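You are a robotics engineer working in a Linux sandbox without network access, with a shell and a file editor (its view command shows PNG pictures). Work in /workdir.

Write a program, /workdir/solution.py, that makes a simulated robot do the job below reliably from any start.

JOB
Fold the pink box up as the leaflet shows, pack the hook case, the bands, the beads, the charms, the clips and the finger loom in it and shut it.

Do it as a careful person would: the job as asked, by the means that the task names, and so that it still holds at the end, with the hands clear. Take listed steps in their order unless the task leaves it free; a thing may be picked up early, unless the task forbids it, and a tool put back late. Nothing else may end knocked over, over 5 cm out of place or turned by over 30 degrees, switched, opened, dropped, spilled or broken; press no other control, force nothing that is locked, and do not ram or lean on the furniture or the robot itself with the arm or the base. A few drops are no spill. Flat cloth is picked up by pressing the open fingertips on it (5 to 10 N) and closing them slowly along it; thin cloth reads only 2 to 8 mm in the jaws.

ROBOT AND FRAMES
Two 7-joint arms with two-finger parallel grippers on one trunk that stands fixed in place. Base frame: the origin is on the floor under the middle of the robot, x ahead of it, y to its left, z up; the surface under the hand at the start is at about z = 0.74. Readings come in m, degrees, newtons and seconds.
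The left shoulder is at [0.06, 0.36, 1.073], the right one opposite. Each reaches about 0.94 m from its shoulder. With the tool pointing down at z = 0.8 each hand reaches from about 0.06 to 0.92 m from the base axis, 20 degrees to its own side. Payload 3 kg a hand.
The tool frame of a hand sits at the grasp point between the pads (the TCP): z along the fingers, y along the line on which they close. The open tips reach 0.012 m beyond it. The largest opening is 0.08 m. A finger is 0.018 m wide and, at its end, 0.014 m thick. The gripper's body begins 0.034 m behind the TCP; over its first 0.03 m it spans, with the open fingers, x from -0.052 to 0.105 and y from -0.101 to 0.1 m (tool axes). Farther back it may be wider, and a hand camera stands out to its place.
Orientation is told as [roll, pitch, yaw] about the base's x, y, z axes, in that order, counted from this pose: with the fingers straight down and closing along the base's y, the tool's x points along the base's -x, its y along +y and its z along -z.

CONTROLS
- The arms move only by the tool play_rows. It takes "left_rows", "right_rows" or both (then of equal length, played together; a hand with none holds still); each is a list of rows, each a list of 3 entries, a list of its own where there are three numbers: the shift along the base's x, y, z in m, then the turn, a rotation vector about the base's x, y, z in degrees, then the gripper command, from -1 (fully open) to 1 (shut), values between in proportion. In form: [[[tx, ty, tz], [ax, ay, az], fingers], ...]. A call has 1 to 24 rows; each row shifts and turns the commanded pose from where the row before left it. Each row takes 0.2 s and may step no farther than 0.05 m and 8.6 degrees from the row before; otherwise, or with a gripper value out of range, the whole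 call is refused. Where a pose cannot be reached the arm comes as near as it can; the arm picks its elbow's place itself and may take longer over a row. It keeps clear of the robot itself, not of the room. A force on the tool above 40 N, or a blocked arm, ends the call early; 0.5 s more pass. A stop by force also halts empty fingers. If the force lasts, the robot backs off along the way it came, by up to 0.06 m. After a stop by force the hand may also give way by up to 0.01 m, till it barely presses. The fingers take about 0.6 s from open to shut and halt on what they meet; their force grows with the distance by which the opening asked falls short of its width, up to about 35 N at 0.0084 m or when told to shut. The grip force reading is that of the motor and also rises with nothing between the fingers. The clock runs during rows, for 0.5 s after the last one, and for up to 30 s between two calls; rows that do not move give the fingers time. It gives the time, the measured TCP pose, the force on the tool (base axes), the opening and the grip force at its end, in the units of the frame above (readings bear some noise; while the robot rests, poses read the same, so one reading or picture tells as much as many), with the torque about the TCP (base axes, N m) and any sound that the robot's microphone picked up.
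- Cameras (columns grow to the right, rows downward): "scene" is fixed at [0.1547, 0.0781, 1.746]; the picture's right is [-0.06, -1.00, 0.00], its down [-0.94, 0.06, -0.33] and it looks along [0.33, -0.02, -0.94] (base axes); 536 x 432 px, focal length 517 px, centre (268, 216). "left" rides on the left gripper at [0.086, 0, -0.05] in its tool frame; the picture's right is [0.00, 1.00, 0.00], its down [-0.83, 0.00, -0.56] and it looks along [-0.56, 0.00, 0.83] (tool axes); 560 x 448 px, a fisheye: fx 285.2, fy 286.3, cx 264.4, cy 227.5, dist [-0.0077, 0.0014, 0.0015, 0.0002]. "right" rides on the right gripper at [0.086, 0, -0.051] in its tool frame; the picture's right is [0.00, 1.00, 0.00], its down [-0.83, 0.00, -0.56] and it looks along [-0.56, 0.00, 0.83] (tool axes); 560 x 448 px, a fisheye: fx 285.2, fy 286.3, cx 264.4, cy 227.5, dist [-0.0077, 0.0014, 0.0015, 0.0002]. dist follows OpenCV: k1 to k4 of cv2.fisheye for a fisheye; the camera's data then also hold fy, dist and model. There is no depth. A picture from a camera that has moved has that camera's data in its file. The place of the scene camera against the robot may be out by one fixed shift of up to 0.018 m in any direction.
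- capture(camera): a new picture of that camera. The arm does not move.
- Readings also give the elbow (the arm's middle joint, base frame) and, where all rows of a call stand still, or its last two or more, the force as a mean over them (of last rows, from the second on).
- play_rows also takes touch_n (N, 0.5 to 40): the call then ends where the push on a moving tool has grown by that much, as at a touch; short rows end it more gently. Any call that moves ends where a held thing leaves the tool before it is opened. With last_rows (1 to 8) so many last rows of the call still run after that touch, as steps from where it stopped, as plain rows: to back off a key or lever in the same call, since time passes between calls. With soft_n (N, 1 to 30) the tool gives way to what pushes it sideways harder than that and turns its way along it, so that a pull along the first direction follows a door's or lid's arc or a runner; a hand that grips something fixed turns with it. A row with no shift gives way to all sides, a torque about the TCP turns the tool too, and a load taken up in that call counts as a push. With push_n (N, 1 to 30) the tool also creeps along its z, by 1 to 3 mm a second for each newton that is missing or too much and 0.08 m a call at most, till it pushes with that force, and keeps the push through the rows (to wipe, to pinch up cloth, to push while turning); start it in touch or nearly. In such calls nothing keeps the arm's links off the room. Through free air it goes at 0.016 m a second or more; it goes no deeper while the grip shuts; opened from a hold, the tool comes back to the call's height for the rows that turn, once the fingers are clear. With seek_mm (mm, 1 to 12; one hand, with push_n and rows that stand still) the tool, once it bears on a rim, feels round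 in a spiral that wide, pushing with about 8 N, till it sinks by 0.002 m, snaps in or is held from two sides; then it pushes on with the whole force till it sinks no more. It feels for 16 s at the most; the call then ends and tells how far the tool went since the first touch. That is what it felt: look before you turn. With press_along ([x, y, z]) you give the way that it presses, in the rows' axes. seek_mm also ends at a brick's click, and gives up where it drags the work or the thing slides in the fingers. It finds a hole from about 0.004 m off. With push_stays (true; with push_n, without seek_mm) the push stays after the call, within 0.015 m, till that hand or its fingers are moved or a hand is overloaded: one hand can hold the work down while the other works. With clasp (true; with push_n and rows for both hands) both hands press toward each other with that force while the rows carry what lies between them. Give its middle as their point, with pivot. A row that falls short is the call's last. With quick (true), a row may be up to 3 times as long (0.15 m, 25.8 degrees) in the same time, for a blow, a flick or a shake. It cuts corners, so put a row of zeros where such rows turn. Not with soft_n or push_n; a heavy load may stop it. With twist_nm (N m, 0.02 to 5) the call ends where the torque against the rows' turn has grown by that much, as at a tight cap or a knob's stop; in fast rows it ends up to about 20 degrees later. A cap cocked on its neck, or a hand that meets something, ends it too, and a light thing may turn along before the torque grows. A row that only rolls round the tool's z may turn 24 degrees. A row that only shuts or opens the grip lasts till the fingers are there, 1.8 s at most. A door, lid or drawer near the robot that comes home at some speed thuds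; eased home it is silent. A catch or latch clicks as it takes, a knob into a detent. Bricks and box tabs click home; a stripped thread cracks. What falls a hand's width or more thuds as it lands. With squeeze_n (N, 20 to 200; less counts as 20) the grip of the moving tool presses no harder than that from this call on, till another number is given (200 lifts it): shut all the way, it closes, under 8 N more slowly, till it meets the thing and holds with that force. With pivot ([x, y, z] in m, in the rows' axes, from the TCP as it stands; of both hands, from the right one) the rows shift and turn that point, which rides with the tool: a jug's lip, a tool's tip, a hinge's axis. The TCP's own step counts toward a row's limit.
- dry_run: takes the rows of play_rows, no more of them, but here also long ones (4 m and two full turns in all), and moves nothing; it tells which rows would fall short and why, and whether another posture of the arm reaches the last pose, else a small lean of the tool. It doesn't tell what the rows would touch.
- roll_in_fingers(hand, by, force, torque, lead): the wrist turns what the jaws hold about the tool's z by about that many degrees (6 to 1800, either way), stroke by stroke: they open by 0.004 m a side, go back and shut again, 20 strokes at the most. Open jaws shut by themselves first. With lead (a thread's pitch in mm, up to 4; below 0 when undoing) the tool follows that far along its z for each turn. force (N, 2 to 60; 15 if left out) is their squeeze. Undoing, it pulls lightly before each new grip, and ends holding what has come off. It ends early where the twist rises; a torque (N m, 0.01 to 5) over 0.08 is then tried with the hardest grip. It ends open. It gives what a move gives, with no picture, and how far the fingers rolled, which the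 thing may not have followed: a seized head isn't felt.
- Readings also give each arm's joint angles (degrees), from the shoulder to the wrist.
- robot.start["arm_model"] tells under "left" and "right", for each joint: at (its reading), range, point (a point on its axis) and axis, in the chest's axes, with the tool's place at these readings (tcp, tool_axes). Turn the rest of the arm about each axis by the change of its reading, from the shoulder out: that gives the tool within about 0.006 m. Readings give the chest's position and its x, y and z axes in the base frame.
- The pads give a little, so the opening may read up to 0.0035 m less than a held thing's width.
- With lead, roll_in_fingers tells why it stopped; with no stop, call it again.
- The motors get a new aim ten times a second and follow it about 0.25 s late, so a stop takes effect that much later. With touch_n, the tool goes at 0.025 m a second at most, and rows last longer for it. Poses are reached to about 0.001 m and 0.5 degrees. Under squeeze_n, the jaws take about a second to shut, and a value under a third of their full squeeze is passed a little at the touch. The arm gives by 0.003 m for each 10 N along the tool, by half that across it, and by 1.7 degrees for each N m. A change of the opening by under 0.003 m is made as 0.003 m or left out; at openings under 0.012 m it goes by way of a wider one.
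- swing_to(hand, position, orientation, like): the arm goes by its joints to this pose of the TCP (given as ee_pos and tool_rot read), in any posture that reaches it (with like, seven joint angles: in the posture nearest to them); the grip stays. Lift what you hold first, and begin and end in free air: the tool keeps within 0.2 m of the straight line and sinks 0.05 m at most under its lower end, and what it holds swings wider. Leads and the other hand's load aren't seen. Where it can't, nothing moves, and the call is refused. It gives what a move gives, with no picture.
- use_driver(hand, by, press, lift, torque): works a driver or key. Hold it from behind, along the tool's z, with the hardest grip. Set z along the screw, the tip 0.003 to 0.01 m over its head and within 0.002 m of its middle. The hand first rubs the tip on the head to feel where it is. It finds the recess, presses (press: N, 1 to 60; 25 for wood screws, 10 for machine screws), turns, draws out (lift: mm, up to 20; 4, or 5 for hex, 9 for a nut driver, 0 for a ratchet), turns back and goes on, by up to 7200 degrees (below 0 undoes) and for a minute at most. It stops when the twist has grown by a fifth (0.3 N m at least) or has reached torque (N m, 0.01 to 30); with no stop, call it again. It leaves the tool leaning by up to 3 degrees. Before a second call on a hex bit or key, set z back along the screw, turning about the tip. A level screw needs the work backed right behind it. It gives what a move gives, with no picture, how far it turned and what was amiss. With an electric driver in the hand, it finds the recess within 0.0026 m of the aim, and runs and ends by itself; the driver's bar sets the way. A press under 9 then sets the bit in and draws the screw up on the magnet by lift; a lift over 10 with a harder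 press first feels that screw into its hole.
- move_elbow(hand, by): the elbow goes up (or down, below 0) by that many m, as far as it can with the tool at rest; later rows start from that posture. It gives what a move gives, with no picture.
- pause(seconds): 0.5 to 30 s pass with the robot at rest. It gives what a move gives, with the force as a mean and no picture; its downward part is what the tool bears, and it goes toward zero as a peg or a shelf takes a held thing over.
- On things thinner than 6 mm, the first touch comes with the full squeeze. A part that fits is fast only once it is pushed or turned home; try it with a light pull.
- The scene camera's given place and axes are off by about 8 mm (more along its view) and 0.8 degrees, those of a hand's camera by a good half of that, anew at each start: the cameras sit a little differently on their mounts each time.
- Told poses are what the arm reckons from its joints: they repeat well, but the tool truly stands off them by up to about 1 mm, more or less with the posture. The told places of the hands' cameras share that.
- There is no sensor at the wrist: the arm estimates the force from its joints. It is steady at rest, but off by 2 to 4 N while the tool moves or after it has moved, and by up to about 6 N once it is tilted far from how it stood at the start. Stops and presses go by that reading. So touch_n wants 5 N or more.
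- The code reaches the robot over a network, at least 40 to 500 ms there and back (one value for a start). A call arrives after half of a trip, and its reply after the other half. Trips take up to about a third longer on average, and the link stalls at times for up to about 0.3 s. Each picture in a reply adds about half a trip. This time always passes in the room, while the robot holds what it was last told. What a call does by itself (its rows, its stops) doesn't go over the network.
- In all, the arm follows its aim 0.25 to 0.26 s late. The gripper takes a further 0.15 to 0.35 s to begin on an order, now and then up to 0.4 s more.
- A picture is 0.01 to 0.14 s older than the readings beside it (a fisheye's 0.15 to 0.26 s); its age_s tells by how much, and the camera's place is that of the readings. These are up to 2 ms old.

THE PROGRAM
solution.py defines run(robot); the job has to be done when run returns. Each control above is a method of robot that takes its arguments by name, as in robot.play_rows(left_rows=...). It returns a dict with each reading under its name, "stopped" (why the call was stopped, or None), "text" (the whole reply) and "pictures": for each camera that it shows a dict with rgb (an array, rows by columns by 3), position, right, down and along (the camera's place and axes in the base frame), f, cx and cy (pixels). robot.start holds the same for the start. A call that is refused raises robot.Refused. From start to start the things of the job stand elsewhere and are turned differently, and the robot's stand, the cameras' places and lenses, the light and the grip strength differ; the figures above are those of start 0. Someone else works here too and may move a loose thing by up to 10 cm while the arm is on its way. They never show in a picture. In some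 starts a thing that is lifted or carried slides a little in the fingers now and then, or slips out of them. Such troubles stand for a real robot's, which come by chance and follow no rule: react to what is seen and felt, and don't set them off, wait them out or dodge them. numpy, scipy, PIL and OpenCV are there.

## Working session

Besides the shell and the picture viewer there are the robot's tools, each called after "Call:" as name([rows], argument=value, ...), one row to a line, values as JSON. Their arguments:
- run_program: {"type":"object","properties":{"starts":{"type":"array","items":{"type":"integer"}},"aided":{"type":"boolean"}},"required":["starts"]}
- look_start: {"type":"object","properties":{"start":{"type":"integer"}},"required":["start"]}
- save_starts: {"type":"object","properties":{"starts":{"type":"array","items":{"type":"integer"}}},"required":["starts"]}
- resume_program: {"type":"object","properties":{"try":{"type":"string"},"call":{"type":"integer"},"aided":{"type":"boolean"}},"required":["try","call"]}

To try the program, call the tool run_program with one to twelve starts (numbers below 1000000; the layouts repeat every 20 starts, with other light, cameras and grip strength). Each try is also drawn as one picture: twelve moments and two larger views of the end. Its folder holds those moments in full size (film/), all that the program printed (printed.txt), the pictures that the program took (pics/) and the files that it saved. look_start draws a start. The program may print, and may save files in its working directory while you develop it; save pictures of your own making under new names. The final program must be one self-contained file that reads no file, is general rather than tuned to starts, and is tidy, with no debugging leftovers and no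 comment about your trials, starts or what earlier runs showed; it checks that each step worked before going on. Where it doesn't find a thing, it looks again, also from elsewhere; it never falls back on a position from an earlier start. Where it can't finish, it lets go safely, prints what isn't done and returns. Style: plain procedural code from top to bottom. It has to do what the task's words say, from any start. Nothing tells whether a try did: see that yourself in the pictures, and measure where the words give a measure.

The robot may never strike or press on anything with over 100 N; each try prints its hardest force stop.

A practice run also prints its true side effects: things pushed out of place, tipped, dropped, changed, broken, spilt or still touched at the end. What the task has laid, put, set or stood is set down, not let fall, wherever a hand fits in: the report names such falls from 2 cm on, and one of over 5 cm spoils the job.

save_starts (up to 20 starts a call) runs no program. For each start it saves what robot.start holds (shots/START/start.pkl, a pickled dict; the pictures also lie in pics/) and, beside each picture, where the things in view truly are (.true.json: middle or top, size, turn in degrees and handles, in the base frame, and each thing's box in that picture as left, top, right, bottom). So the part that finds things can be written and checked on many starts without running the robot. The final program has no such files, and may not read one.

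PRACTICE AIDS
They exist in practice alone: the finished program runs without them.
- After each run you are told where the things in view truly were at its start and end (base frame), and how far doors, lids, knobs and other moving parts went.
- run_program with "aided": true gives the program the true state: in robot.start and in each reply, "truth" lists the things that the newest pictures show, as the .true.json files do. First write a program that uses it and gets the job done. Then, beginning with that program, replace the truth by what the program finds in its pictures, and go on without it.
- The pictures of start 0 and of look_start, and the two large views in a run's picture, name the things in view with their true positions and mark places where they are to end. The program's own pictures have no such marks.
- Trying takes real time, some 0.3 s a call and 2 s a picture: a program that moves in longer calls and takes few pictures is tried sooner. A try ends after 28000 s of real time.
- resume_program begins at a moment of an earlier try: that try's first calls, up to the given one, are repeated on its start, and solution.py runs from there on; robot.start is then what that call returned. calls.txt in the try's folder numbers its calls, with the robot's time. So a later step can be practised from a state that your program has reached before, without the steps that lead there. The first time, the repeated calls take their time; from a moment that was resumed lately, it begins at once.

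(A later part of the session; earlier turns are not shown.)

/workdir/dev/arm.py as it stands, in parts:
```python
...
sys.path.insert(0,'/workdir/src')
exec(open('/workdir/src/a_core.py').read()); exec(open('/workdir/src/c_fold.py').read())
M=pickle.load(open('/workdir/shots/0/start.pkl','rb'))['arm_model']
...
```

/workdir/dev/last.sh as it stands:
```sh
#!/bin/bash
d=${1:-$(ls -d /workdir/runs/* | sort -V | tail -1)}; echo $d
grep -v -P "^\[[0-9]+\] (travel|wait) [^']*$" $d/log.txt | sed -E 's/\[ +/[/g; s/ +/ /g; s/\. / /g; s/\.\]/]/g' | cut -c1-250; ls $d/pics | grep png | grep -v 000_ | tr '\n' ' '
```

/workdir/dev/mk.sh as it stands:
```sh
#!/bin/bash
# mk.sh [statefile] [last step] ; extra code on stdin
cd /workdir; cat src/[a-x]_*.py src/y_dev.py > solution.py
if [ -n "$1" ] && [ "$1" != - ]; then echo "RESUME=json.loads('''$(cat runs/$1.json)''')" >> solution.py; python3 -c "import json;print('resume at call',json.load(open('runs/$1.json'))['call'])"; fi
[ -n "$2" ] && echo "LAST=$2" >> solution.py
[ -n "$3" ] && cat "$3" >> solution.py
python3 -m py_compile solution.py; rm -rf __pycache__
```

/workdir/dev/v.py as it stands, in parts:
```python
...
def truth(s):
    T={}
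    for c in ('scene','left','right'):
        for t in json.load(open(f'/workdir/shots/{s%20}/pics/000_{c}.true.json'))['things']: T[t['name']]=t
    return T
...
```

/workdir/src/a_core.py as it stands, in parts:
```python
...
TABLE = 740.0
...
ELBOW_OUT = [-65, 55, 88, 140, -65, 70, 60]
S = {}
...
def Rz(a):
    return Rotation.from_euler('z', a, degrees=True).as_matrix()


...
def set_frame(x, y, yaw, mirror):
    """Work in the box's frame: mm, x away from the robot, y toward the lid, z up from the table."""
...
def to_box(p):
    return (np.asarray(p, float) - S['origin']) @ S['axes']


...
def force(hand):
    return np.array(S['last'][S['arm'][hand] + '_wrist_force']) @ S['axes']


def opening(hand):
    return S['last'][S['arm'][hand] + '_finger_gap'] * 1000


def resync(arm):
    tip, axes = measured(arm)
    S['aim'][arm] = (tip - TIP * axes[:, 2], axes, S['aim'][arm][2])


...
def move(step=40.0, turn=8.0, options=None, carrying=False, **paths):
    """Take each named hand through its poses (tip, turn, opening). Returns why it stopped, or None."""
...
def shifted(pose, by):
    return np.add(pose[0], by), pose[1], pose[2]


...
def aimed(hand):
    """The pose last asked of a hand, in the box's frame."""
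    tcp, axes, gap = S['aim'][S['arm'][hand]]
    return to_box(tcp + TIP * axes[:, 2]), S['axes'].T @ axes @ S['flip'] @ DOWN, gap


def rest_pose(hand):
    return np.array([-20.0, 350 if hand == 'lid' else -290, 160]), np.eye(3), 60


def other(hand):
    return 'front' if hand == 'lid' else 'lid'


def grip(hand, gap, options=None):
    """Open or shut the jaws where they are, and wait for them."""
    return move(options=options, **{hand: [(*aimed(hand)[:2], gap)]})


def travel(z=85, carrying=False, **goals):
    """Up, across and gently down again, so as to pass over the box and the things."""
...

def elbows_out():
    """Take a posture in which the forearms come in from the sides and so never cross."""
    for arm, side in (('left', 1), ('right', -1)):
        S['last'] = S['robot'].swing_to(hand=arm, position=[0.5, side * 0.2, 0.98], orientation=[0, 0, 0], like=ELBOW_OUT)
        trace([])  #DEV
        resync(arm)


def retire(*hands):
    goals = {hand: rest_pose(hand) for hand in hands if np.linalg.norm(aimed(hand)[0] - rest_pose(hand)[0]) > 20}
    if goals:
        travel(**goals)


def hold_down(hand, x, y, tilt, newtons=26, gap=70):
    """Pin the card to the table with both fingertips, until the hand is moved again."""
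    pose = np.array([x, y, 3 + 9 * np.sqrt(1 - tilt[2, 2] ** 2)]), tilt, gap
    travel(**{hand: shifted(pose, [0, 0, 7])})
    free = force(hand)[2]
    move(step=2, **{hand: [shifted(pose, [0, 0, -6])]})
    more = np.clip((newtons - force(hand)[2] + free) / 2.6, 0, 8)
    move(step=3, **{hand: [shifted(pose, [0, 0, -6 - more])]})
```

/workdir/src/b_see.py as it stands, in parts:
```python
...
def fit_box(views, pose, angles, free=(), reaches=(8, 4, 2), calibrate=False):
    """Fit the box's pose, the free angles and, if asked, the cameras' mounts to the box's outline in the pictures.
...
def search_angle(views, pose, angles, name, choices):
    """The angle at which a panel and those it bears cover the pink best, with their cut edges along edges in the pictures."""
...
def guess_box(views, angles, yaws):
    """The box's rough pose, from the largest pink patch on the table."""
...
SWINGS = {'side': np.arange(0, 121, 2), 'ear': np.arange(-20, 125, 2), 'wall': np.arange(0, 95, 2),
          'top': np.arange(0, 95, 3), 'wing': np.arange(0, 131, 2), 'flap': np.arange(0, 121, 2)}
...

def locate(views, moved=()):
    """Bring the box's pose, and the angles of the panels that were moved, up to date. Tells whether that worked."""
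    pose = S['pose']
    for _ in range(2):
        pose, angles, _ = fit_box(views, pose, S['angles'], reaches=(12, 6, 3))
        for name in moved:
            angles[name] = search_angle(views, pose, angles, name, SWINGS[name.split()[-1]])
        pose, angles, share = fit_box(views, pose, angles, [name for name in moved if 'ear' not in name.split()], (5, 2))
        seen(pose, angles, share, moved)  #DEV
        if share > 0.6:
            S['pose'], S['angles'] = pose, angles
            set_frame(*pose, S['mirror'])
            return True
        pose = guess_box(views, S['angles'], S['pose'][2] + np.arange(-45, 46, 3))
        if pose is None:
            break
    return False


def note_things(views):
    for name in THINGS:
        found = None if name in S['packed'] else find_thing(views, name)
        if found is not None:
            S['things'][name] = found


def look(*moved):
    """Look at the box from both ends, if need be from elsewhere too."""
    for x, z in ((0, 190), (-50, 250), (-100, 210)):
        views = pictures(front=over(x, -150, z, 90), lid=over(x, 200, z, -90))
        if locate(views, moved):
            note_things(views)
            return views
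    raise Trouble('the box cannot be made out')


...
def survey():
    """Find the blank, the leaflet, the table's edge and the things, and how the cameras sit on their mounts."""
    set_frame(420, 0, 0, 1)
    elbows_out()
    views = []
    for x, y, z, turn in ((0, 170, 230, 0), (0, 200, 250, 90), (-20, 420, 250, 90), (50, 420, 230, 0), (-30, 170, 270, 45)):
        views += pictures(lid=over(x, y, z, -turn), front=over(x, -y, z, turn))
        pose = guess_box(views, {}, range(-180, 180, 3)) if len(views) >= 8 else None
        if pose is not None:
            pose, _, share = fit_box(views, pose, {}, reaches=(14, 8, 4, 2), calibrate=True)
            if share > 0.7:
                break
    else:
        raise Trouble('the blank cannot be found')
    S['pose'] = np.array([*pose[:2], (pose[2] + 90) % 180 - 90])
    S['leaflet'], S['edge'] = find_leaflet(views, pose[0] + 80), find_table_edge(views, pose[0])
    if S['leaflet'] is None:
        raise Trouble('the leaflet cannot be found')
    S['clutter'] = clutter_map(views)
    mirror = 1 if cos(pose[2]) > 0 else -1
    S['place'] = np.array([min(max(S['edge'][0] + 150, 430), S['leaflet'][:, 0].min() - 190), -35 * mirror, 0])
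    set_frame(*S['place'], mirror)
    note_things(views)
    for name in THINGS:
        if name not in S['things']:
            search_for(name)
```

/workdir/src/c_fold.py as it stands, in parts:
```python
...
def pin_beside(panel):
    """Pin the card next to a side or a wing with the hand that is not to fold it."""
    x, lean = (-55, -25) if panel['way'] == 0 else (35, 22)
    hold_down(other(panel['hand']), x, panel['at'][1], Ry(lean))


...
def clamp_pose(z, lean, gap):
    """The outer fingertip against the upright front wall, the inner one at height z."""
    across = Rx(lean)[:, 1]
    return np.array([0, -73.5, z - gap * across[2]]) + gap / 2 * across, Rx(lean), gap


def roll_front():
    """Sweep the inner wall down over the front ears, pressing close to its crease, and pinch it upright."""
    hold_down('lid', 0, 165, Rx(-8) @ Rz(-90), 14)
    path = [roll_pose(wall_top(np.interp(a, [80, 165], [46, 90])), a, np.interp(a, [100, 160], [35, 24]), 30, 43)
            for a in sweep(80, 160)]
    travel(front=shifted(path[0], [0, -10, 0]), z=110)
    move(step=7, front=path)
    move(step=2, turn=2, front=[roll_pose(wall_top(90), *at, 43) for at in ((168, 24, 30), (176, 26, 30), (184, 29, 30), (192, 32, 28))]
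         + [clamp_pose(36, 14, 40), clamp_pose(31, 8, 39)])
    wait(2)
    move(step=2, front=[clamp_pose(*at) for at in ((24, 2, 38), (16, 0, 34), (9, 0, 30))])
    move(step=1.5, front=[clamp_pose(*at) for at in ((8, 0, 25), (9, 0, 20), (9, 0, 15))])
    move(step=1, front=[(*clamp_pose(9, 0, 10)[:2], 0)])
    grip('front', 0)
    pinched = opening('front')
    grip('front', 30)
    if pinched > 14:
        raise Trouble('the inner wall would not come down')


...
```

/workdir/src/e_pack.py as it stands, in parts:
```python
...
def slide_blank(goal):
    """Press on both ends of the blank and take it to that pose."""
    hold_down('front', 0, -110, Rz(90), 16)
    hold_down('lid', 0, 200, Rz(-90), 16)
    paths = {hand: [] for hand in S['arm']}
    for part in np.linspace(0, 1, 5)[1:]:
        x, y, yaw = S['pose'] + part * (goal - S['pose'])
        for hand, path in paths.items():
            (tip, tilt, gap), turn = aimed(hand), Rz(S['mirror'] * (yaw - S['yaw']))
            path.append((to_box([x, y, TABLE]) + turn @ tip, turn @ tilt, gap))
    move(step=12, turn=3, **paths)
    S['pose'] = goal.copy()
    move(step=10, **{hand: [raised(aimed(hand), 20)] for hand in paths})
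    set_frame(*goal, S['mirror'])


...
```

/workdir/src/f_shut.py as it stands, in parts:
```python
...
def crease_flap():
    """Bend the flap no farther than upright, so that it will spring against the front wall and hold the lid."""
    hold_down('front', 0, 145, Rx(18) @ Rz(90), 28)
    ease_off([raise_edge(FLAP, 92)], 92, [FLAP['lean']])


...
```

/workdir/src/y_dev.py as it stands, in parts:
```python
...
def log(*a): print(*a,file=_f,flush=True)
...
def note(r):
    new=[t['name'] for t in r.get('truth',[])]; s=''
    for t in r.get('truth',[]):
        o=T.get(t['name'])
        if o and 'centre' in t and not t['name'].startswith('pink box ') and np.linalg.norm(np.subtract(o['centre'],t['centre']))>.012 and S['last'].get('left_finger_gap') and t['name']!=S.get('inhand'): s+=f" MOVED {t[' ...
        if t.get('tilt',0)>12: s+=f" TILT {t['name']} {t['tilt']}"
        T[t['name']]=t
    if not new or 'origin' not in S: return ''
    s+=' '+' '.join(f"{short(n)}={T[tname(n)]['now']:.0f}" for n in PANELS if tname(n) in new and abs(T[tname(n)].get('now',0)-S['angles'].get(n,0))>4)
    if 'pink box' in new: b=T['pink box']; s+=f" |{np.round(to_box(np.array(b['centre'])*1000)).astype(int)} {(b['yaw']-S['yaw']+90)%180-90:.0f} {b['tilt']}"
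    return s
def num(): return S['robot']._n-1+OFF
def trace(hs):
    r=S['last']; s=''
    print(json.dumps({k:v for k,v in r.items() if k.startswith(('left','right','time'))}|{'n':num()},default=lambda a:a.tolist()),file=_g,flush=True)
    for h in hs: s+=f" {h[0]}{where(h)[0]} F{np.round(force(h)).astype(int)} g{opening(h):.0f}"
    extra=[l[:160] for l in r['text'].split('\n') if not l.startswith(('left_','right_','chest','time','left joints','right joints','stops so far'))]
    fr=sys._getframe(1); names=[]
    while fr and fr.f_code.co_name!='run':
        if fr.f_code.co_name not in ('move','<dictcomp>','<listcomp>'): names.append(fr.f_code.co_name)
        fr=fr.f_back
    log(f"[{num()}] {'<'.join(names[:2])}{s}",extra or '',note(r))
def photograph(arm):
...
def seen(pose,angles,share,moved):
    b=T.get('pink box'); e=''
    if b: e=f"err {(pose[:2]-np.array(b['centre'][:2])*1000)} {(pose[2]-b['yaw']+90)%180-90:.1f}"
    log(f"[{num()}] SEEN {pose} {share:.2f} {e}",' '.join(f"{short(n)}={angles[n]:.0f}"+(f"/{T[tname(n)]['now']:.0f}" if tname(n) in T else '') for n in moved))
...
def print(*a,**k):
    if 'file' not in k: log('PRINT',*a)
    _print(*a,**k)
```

```bash
cd /workdir; python3 - <<'E'
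s=open('src/a_core.py').read()
a=s.index('def rest_pose'); b=s.index('def other')
s=s[:a]+'''def rest_pose(hand, z=170):
    side = 1 if S['arm'][hand] == 'left' else -1
    return to_box([450, side * 340, TABLE + z]), Rz(-S['mirror'] * S['yaw']), 60


'''+s[b:]
a=s.index('def elbows_out'); b=s.index('def retire')
s=s[:a]+'''def swing_elbow_out(arm, position):
    S['last'] = S['robot'].swing_to(hand=arm, position=position, orientation=[0, 0, 0], like=ELBOW_OUT)
    trace([])  #DEV
    resync(arm)


def keep_elbows_out():
    """Keep to the posture in which the forearms come in from the sides and so never cross."""
    for hand, arm in S['arm'].items():
        if S['last'][arm + '_joint angles'][1] < 45:
            travel(**{hand: rest_pose(hand, 300), other(hand): rest_pose(other(hand))})
            log('SWING', arm)  #DEV
            swing_elbow_out(arm, S['last'][arm + '_ee_pos'])


'''+s[b:]
a=s.index("    free = force(hand)[2]\n"); 
s=s[:a]+'''    free, depth = force(hand)[2], min(newtons / 3, 6)
    move(step=2, **{hand: [shifted(pose, [0, 0, -depth])]})
    depth += np.clip((newtons - force(hand)[2] + free) / 2.6, -1, 8)
    move(step=3, **{hand: [shifted(pose, [0, 0, -depth])]})
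'''
open('src/a_core.py','w').write(s)

s=open('src/b_see.py').read()
s=s.replace("    elbows_out()\n","    swing_elbow_out('left', [0.5, 0.2, 0.98])\n    swing_elbow_out('right', [0.5, -0.2, 0.98])\n")
a=s.index('def locate'); b=s.index('def note_things')
s=s[:a]+'''def fit_folds(views, pose, moved):
    pose, angles, _ = fit_box(views, pose, S['angles'], reaches=(12, 6, 3))
    for name in moved:
        angles[name] = search_angle(views, pose, angles, name, SWINGS[name.split()[-1]])
    return fit_box(views, pose, angles, [name for name in moved if 'ear' not in name.split()], (5, 2))


def locate(views, moved=()):
    """Bring the box's pose, and the angles of the panels that were moved, up to date. Tells whether that worked."""
    fit = fit_folds(views, S['pose'], moved)
    elsewhere = guess_box(views, fit[1], S['pose'][2] + np.arange(-45, 46, 3)) if fit[2] < 0.75 else None
    if elsewhere is not None:
        fit = max(fit, fit_folds(views, elsewhere, moved), key=lambda each: each[2])
    seen(*fit, moved)  #DEV
    if fit[2] < 0.5:
        return False
    S['pose'], S['angles'] = fit[:2]
    set_frame(*S['pose'], S['mirror'])
    return True


'''+s[b:]
s=s.replace('''elsewhere too."""
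    for x, z''','''elsewhere too."""
    keep_elbows_out()
    for x, z''')
open('src/b_see.py','w').write(s)

s=open('src/c_fold.py').read()
s=s.replace("""    hold_down(other(panel['hand']), x,""","""    retire(panel['hand'])
    hold_down(other(panel['hand']), x,""")
s=s.replace("""    grip('front', 0)
    pinched = opening('front')
    grip('front', 30)
""","""    grip('front', 0)
    pinched = opening('front')
    move(step=1.5, options=dict(touch_n=28), front=[shifted(aimed('front'), [0, 0, -12])])
    grip('front', 30)
""").replace("    move(step=1, front=[(*clamp_pose(9, 0, 10)[:2], 0)])","    move(step=1, options=dict(squeeze_n=20), front=[(*clamp_pose(9, 0, 10)[:2], 0)])")
open('src/c_fold.py','w').write(s)
s=open('src/e_pack.py').read()
s=s.replace("Rz(90), 16)","Rz(90), 9)").replace("Rz(-90), 16)","Rz(-90), 9)")
open('src/e_pack.py','w').write(s)
s=open('src/f_shut.py').read()
s=s.replace("    hold_down('front', 0, 145,","    retire('lid')\n    hold_down('front', 0, 145,")
open('src/f_shut.py','w').write(s)
s=open('src/y_dev.py').read()
s=s.replace("        if o and 'centre' in t and","        if o and 'centre' in t and 'carry' not in S.get('fn','') and 'slide' not in S.get('fn','') and 'nudge' not in S.get('fn','') and")
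s=s.replace("""    log(f"[{num()}] {'<'.join(names[:2])}""","""    S['fn']=' '.join(names)
    log(f"[{num()}] {'<'.join(names[:2])}""")
open('src/y_dev.py','w').write(s)
E
cat > dev/sum.sh <<'E'
#!/bin/bash
# sum.sh pattern dirs...
p=$1; shift
for d in "$@"; do echo == $d; grep -E "$p" $d/log.txt | sed -E 's/\[ +/[/g; s/ +/ /g; s/\(the readings are from after the stop\)//; s/the force on the tool passed its limit/LIMIT/; s/out of reach, approached as far as the arm can/OOR/; s/; the commanded pose.*//' | cut -c1-210 | grep -v "Trying again: a hand" | head -${N:-50}; done
E
chmod +x dev/sum.sh; dev/mk.sh 064_start5/state4 4
python3 - <<'E'
exec(open('/workdir/dev/v.py').read())
for s in range(20):
    T=truth(s); b=T['pink box']; l=T.get('leaflet')
    print(s,np.round(np.array(b['centre'][:2])*1000),b['yaw'],l and (np.round(np.array(l['centre'][:2])*1000),l['yaw']))
E
```

```text
resume at call 174
0 [547. -35.] -3.0 None
1 [514.  48.] 20.0 None
2 [435. -28.] 5.0 (array([ 721., -151.]), -101.0)
3 [563. 233.] -165.0 None
4 [613. -43.] 1.0 None
5 [ 622. -101.] -1.0 None
6 [369.  67.] -16.0 (array([706., 177.]), -96.0)
7 [417. -30.] -7.0 (array([765., 106.]), -99.0)
8 [604. -26.] -16.0 None
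9 [469.  52.] 2.0 None
10 [379. 131.] -22.0 (array([768., 105.]), -90.0)
11 [469.  62.] 3.0 None
12 [508.   4.] -17.0 None
13 [454.   3.] -6.0 None
14 [577.  83.] 19.0 None
15 [394.  63.] -6.0 (array([679., -21.]), -106.0)
16 [405. -16.] 18.0 (array([752.,  91.]), -91.0)
17 [506. -51.] 1.0 None
18 [440. -77.] -156.0 (array([757.,   6.]), -85.0)
19 [390.  61.] 26.0 (array([685.,  32.]), -105.0)
```

Call:
resume_program(try="064_start5", call=174, aided=true)

```text
start 5: the program ran to its end; ended at 369 s after 43 calls; force stops 1, the hardest at 41 N; side effects: none; picture: runs/065_start5/film.png
truly, at the start (base frame, m): pink box middle [0.622, -0.101, 0.741], turned -1.0 degrees; hook case middle [0.565, -0.417, 0.748], turned 8.0 degrees; pink box inside top [0.622, -0.099, 0.743], turned -1.0 degrees; bands middle [0.429, 0.265, 0.75], turned 73.0 degrees; beads middle [0.542, 0.288, 0.75], turned -100.0 degrees; charms middle [0.757, 0.229, 0.75], turned 68.0 degrees; clips middle [0.435, -0.313, 0.748], turned -107.0 degrees; finger loom middle [0.573, -0.319, 0.751], turned 43.0 degrees; pink box lid flap middle [0.627, 0.17, 0.741], turned to 0.0 degrees (shut 90.0, open 0.0); pink box lid middle [0.625, 0.084, 0.741], turned to -0.0 degrees (shut 90.0, open 0.0); pink box left lid wing middle [0.531, 0.089, 0.741], turned to 0.0 degrees (shut 90.0, open 0.0); pink box right lid wing middle [0.72, 0.086, 0.741], turned to 0.0 degrees (shut 90.0, open 0.0); pink box back wall middle [0.624, -0.006, 0.741], turned to -0.0 degrees (shut 90.0, open 0.0); pink box left front ear middle [0.516, -0.197, 0.741], turned to -0.0 degrees (shut 90.0, open 0.0); pink box left back ear middle [0.519, -0.005, 0.741], turned to 0.0 degrees (shut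 90.0, open 0.0); pink box right back ear middle [0.729, -0.008, 0.741], turned to 0.0 degrees (shut 90.0, open 0.0)
truly, at the end (base frame, m): pink box middle [0.54, -0.036, 0.742], turned 0.0 degrees; hook case middle [0.565, -0.417, 0.748], turned 8.0 degrees; pink box inside top [0.54, -0.035, 0.743], turned 0.0 degrees; bands middle [0.459, 0.359, 0.75], turned 73.0 degrees; beads middle [0.539, 0.379, 0.75], turned -100.0 degrees; charms middle [0.757, 0.229, 0.75], turned 68.0 degrees; clips middle [0.435, -0.313, 0.748], turned -107.0 degrees; finger loom middle [0.679, -0.4, 0.751], turned 1.0 degrees; pink box lid flap middle [0.542, 0.234, 0.742], turned to 0.2 degrees (shut 90.0, open 0.0); pink box left lid wing middle [0.446, 0.153, 0.742], turned to 0.2 degrees (shut 90.0, open 0.0); pink box lid middle [0.541, 0.149, 0.741], turned to 0.0 degrees (shut 90.0, open 0.0); pink box wall top middle [0.539, -0.105, 0.789], turned to 89.5 degrees (shut 90.0, open 0.0); pink box front wall middle [0.539, -0.108, 0.765], turned to 89.4 degrees (shut 90.0, open 0.0); pink box inner wall middle [0.539, -0.101, 0.765], turned to 89.7 degrees (shut 90.0, open 0.0); pink box right lid wing middle [0.636, 0.151, 0.742], turned to 0.2 degrees (shut 90.0, open 0.0); pink box left side middle [0.458, -0.036, 0.765], turned to 89.2 degrees (shut 90.0, open 0.0)
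truly, parts that move: pink box lid flap turns from 90 (shut) to 0 (open) degrees: 0 at the start, 0 to 0.2 on the way, 0.2 at the end; pink box lid turns from 90 (shut) to 0 (open) degrees: -0 at the start, -0.1 to 0.1 on the way, 0 at the end; pink box left lid wing turns from 90 (shut) to 0 (open) degrees: 0 at the start, 0 to 0.2 on the way, 0.2 at the end; pink box right lid wing turns from 90 (shut) to 0 (open) degrees: 0 at the start, 0 to 0.2 on the way, 0.2 at the end; pink box back wall turns from 90 (shut) to 0 (open) degrees: -0 at the start, -0.2 to 0.2 on the way, -0 at the end; pink box left front ear turns from 90 (shut) to 0 (open) degrees: -0 at the start, -26.1 to 144.1 on the way, 89.6 at the end; pink box left back ear turns from 90 (shut) to 0 (open) degrees: 0 at the start, -26.5 to 161.6 on the way, 91.3 at the end; pink box right back ear turns from 90 (shut) to 0 (open) degrees: 0 at the start, -20.8 to 159 on the way, 90 at the end
The box is folded, packed and shut.
```

```bash
cd /workdir; dev/last.sh | grep -E "roll|lock|grip|SEEN|PRINT|END" | cut -c1-220
```

```text
[193] SEEN [540.3 -35.9 -0.4] 0.88 err [1.3 1.1] -0.4 frwa=49/50 wato=35/33
[196] hold_down<roll_front l[0.2 164.7 4.3] F[-2 3 11] g70 |[-1 -1 1] 0 0
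[197] hold_down<roll_front l[0.2 164.6 4.2] F[-2 3 13] g70 |[-1 -1 1] 0 0
[198] travel<roll_front f[-0.7 -153 76.4] F[-4 1 0] g45 |[-1 -1 1] 0 0
[199] travel<roll_front f[-0.3 -153.3 56.5] F[-3 0 0] g45 |[-1 -1 1] 0 0
[200] roll_front<attempt f[-0.8 -69.6 49.5] F[-4 -2 5] g42 fafrea=95 nefrea=93 frwa=88 wato=61 inwa=9 |[-1 -1 1] 0 0
[201] roll_front<attempt f[-0.6 -53.7 29.5] F[-3 -3 4] g39 fafrea=94 nefrea=94 frwa=91 wato=91 inwa=30 |[-1 -1 1] 0 0
[202] wait<roll_front fafrea=94 nefrea=94 frwa=91 wato=91 inwa=30 |[-1 -1 1] 0 0
[203] roll_front<attempt f[-0.2 -58 11.3] F[-2 0 2] g30 ['stopped in row 11 (right hand): the held thing left the tool; the commanded pose is now the measured one'] fafrea=90 nefrea=90 frwa=90 wato=98 inwa=53 |[-1 -1 2] 
[204] roll_front<attempt f[0.5 -58.2 10.8] F[-3 -1 6] g30 fafrea=90 nefrea=90 frwa=90 wato=98 inwa=54 |[0 -1 1] 0 0
[205] roll_front<attempt f[0.4 -64.7 10.2] F[0 1 3] g17 fafrea=90 nefrea=90 frwa=89 wato=76 inwa=93 |[-1 -1 1] 0 0
[206] roll_front<attempt f[-0 -68.3 9.8] F[0 -1 3] g9 fafrea=90 nefrea=90 frwa=90 wato=74 inwa=106 |[-1 -1 1] 0 0
[207] grip<roll_front f[0.2 -68.2 9.8] F[0 0 4] g9 fafrea=90 nefrea=90 frwa=90 wato=74 inwa=106 |[-1 0 1] 0 0
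[208] roll_front<attempt f[0.9 -68.2 7.1] F[-6 -4 26] g9 ['heard: click, click'] fafrea=90 nefrea=90 frwa=90 wato=80 inwa=100 |[-1 0 2] 0 0
[209] grip<roll_front f[0.7 -68.3 7 ] F[0 1 1] g30 fafrea=90 nefrea=90 frwa=90 wato=80 inwa=99 |[-1 0 1] 0 0
[210] travel<lock_front f[0 -64.6 76.2] F[0 1 1] g60 fafrea=90 nefrea=90 frwa=90 wato=80 inwa=99 |[0 -1 2] 0 0
[211] travel<lock_front f[0.1 -64.4 56.2] F[-2 -3 -2] g60 fafrea=90 nefrea=90 frwa=90 wato=80 inwa=99 |[0 -1 2] 0 0
[212] lock_front<attempt f[0.2 -63.1 50.6] F[-7 -6 30] g60 fafrea=90 nefrea=90 frwa=91 wato=89 inwa=90 |[0 -1 1] 0 0
[215] SEEN [541.4 -35.7 -0.4] 0.85 err [1.4 0.3] -0.4 fabaea=92/90 nebaea=94/91
PRINT The box is folded, packed and shut.
END t=369 fasi=84 nesi=89 fafrea=90 nefrea=90 fabaea=90 nebaea=91 frwa=89 wato=90 inwa=90 bawa=-0 li=0 fawi=0 newi=0 fl=0
```

```bash
cd /workdir; dev/mk.sh
```

```text
(no output)
```

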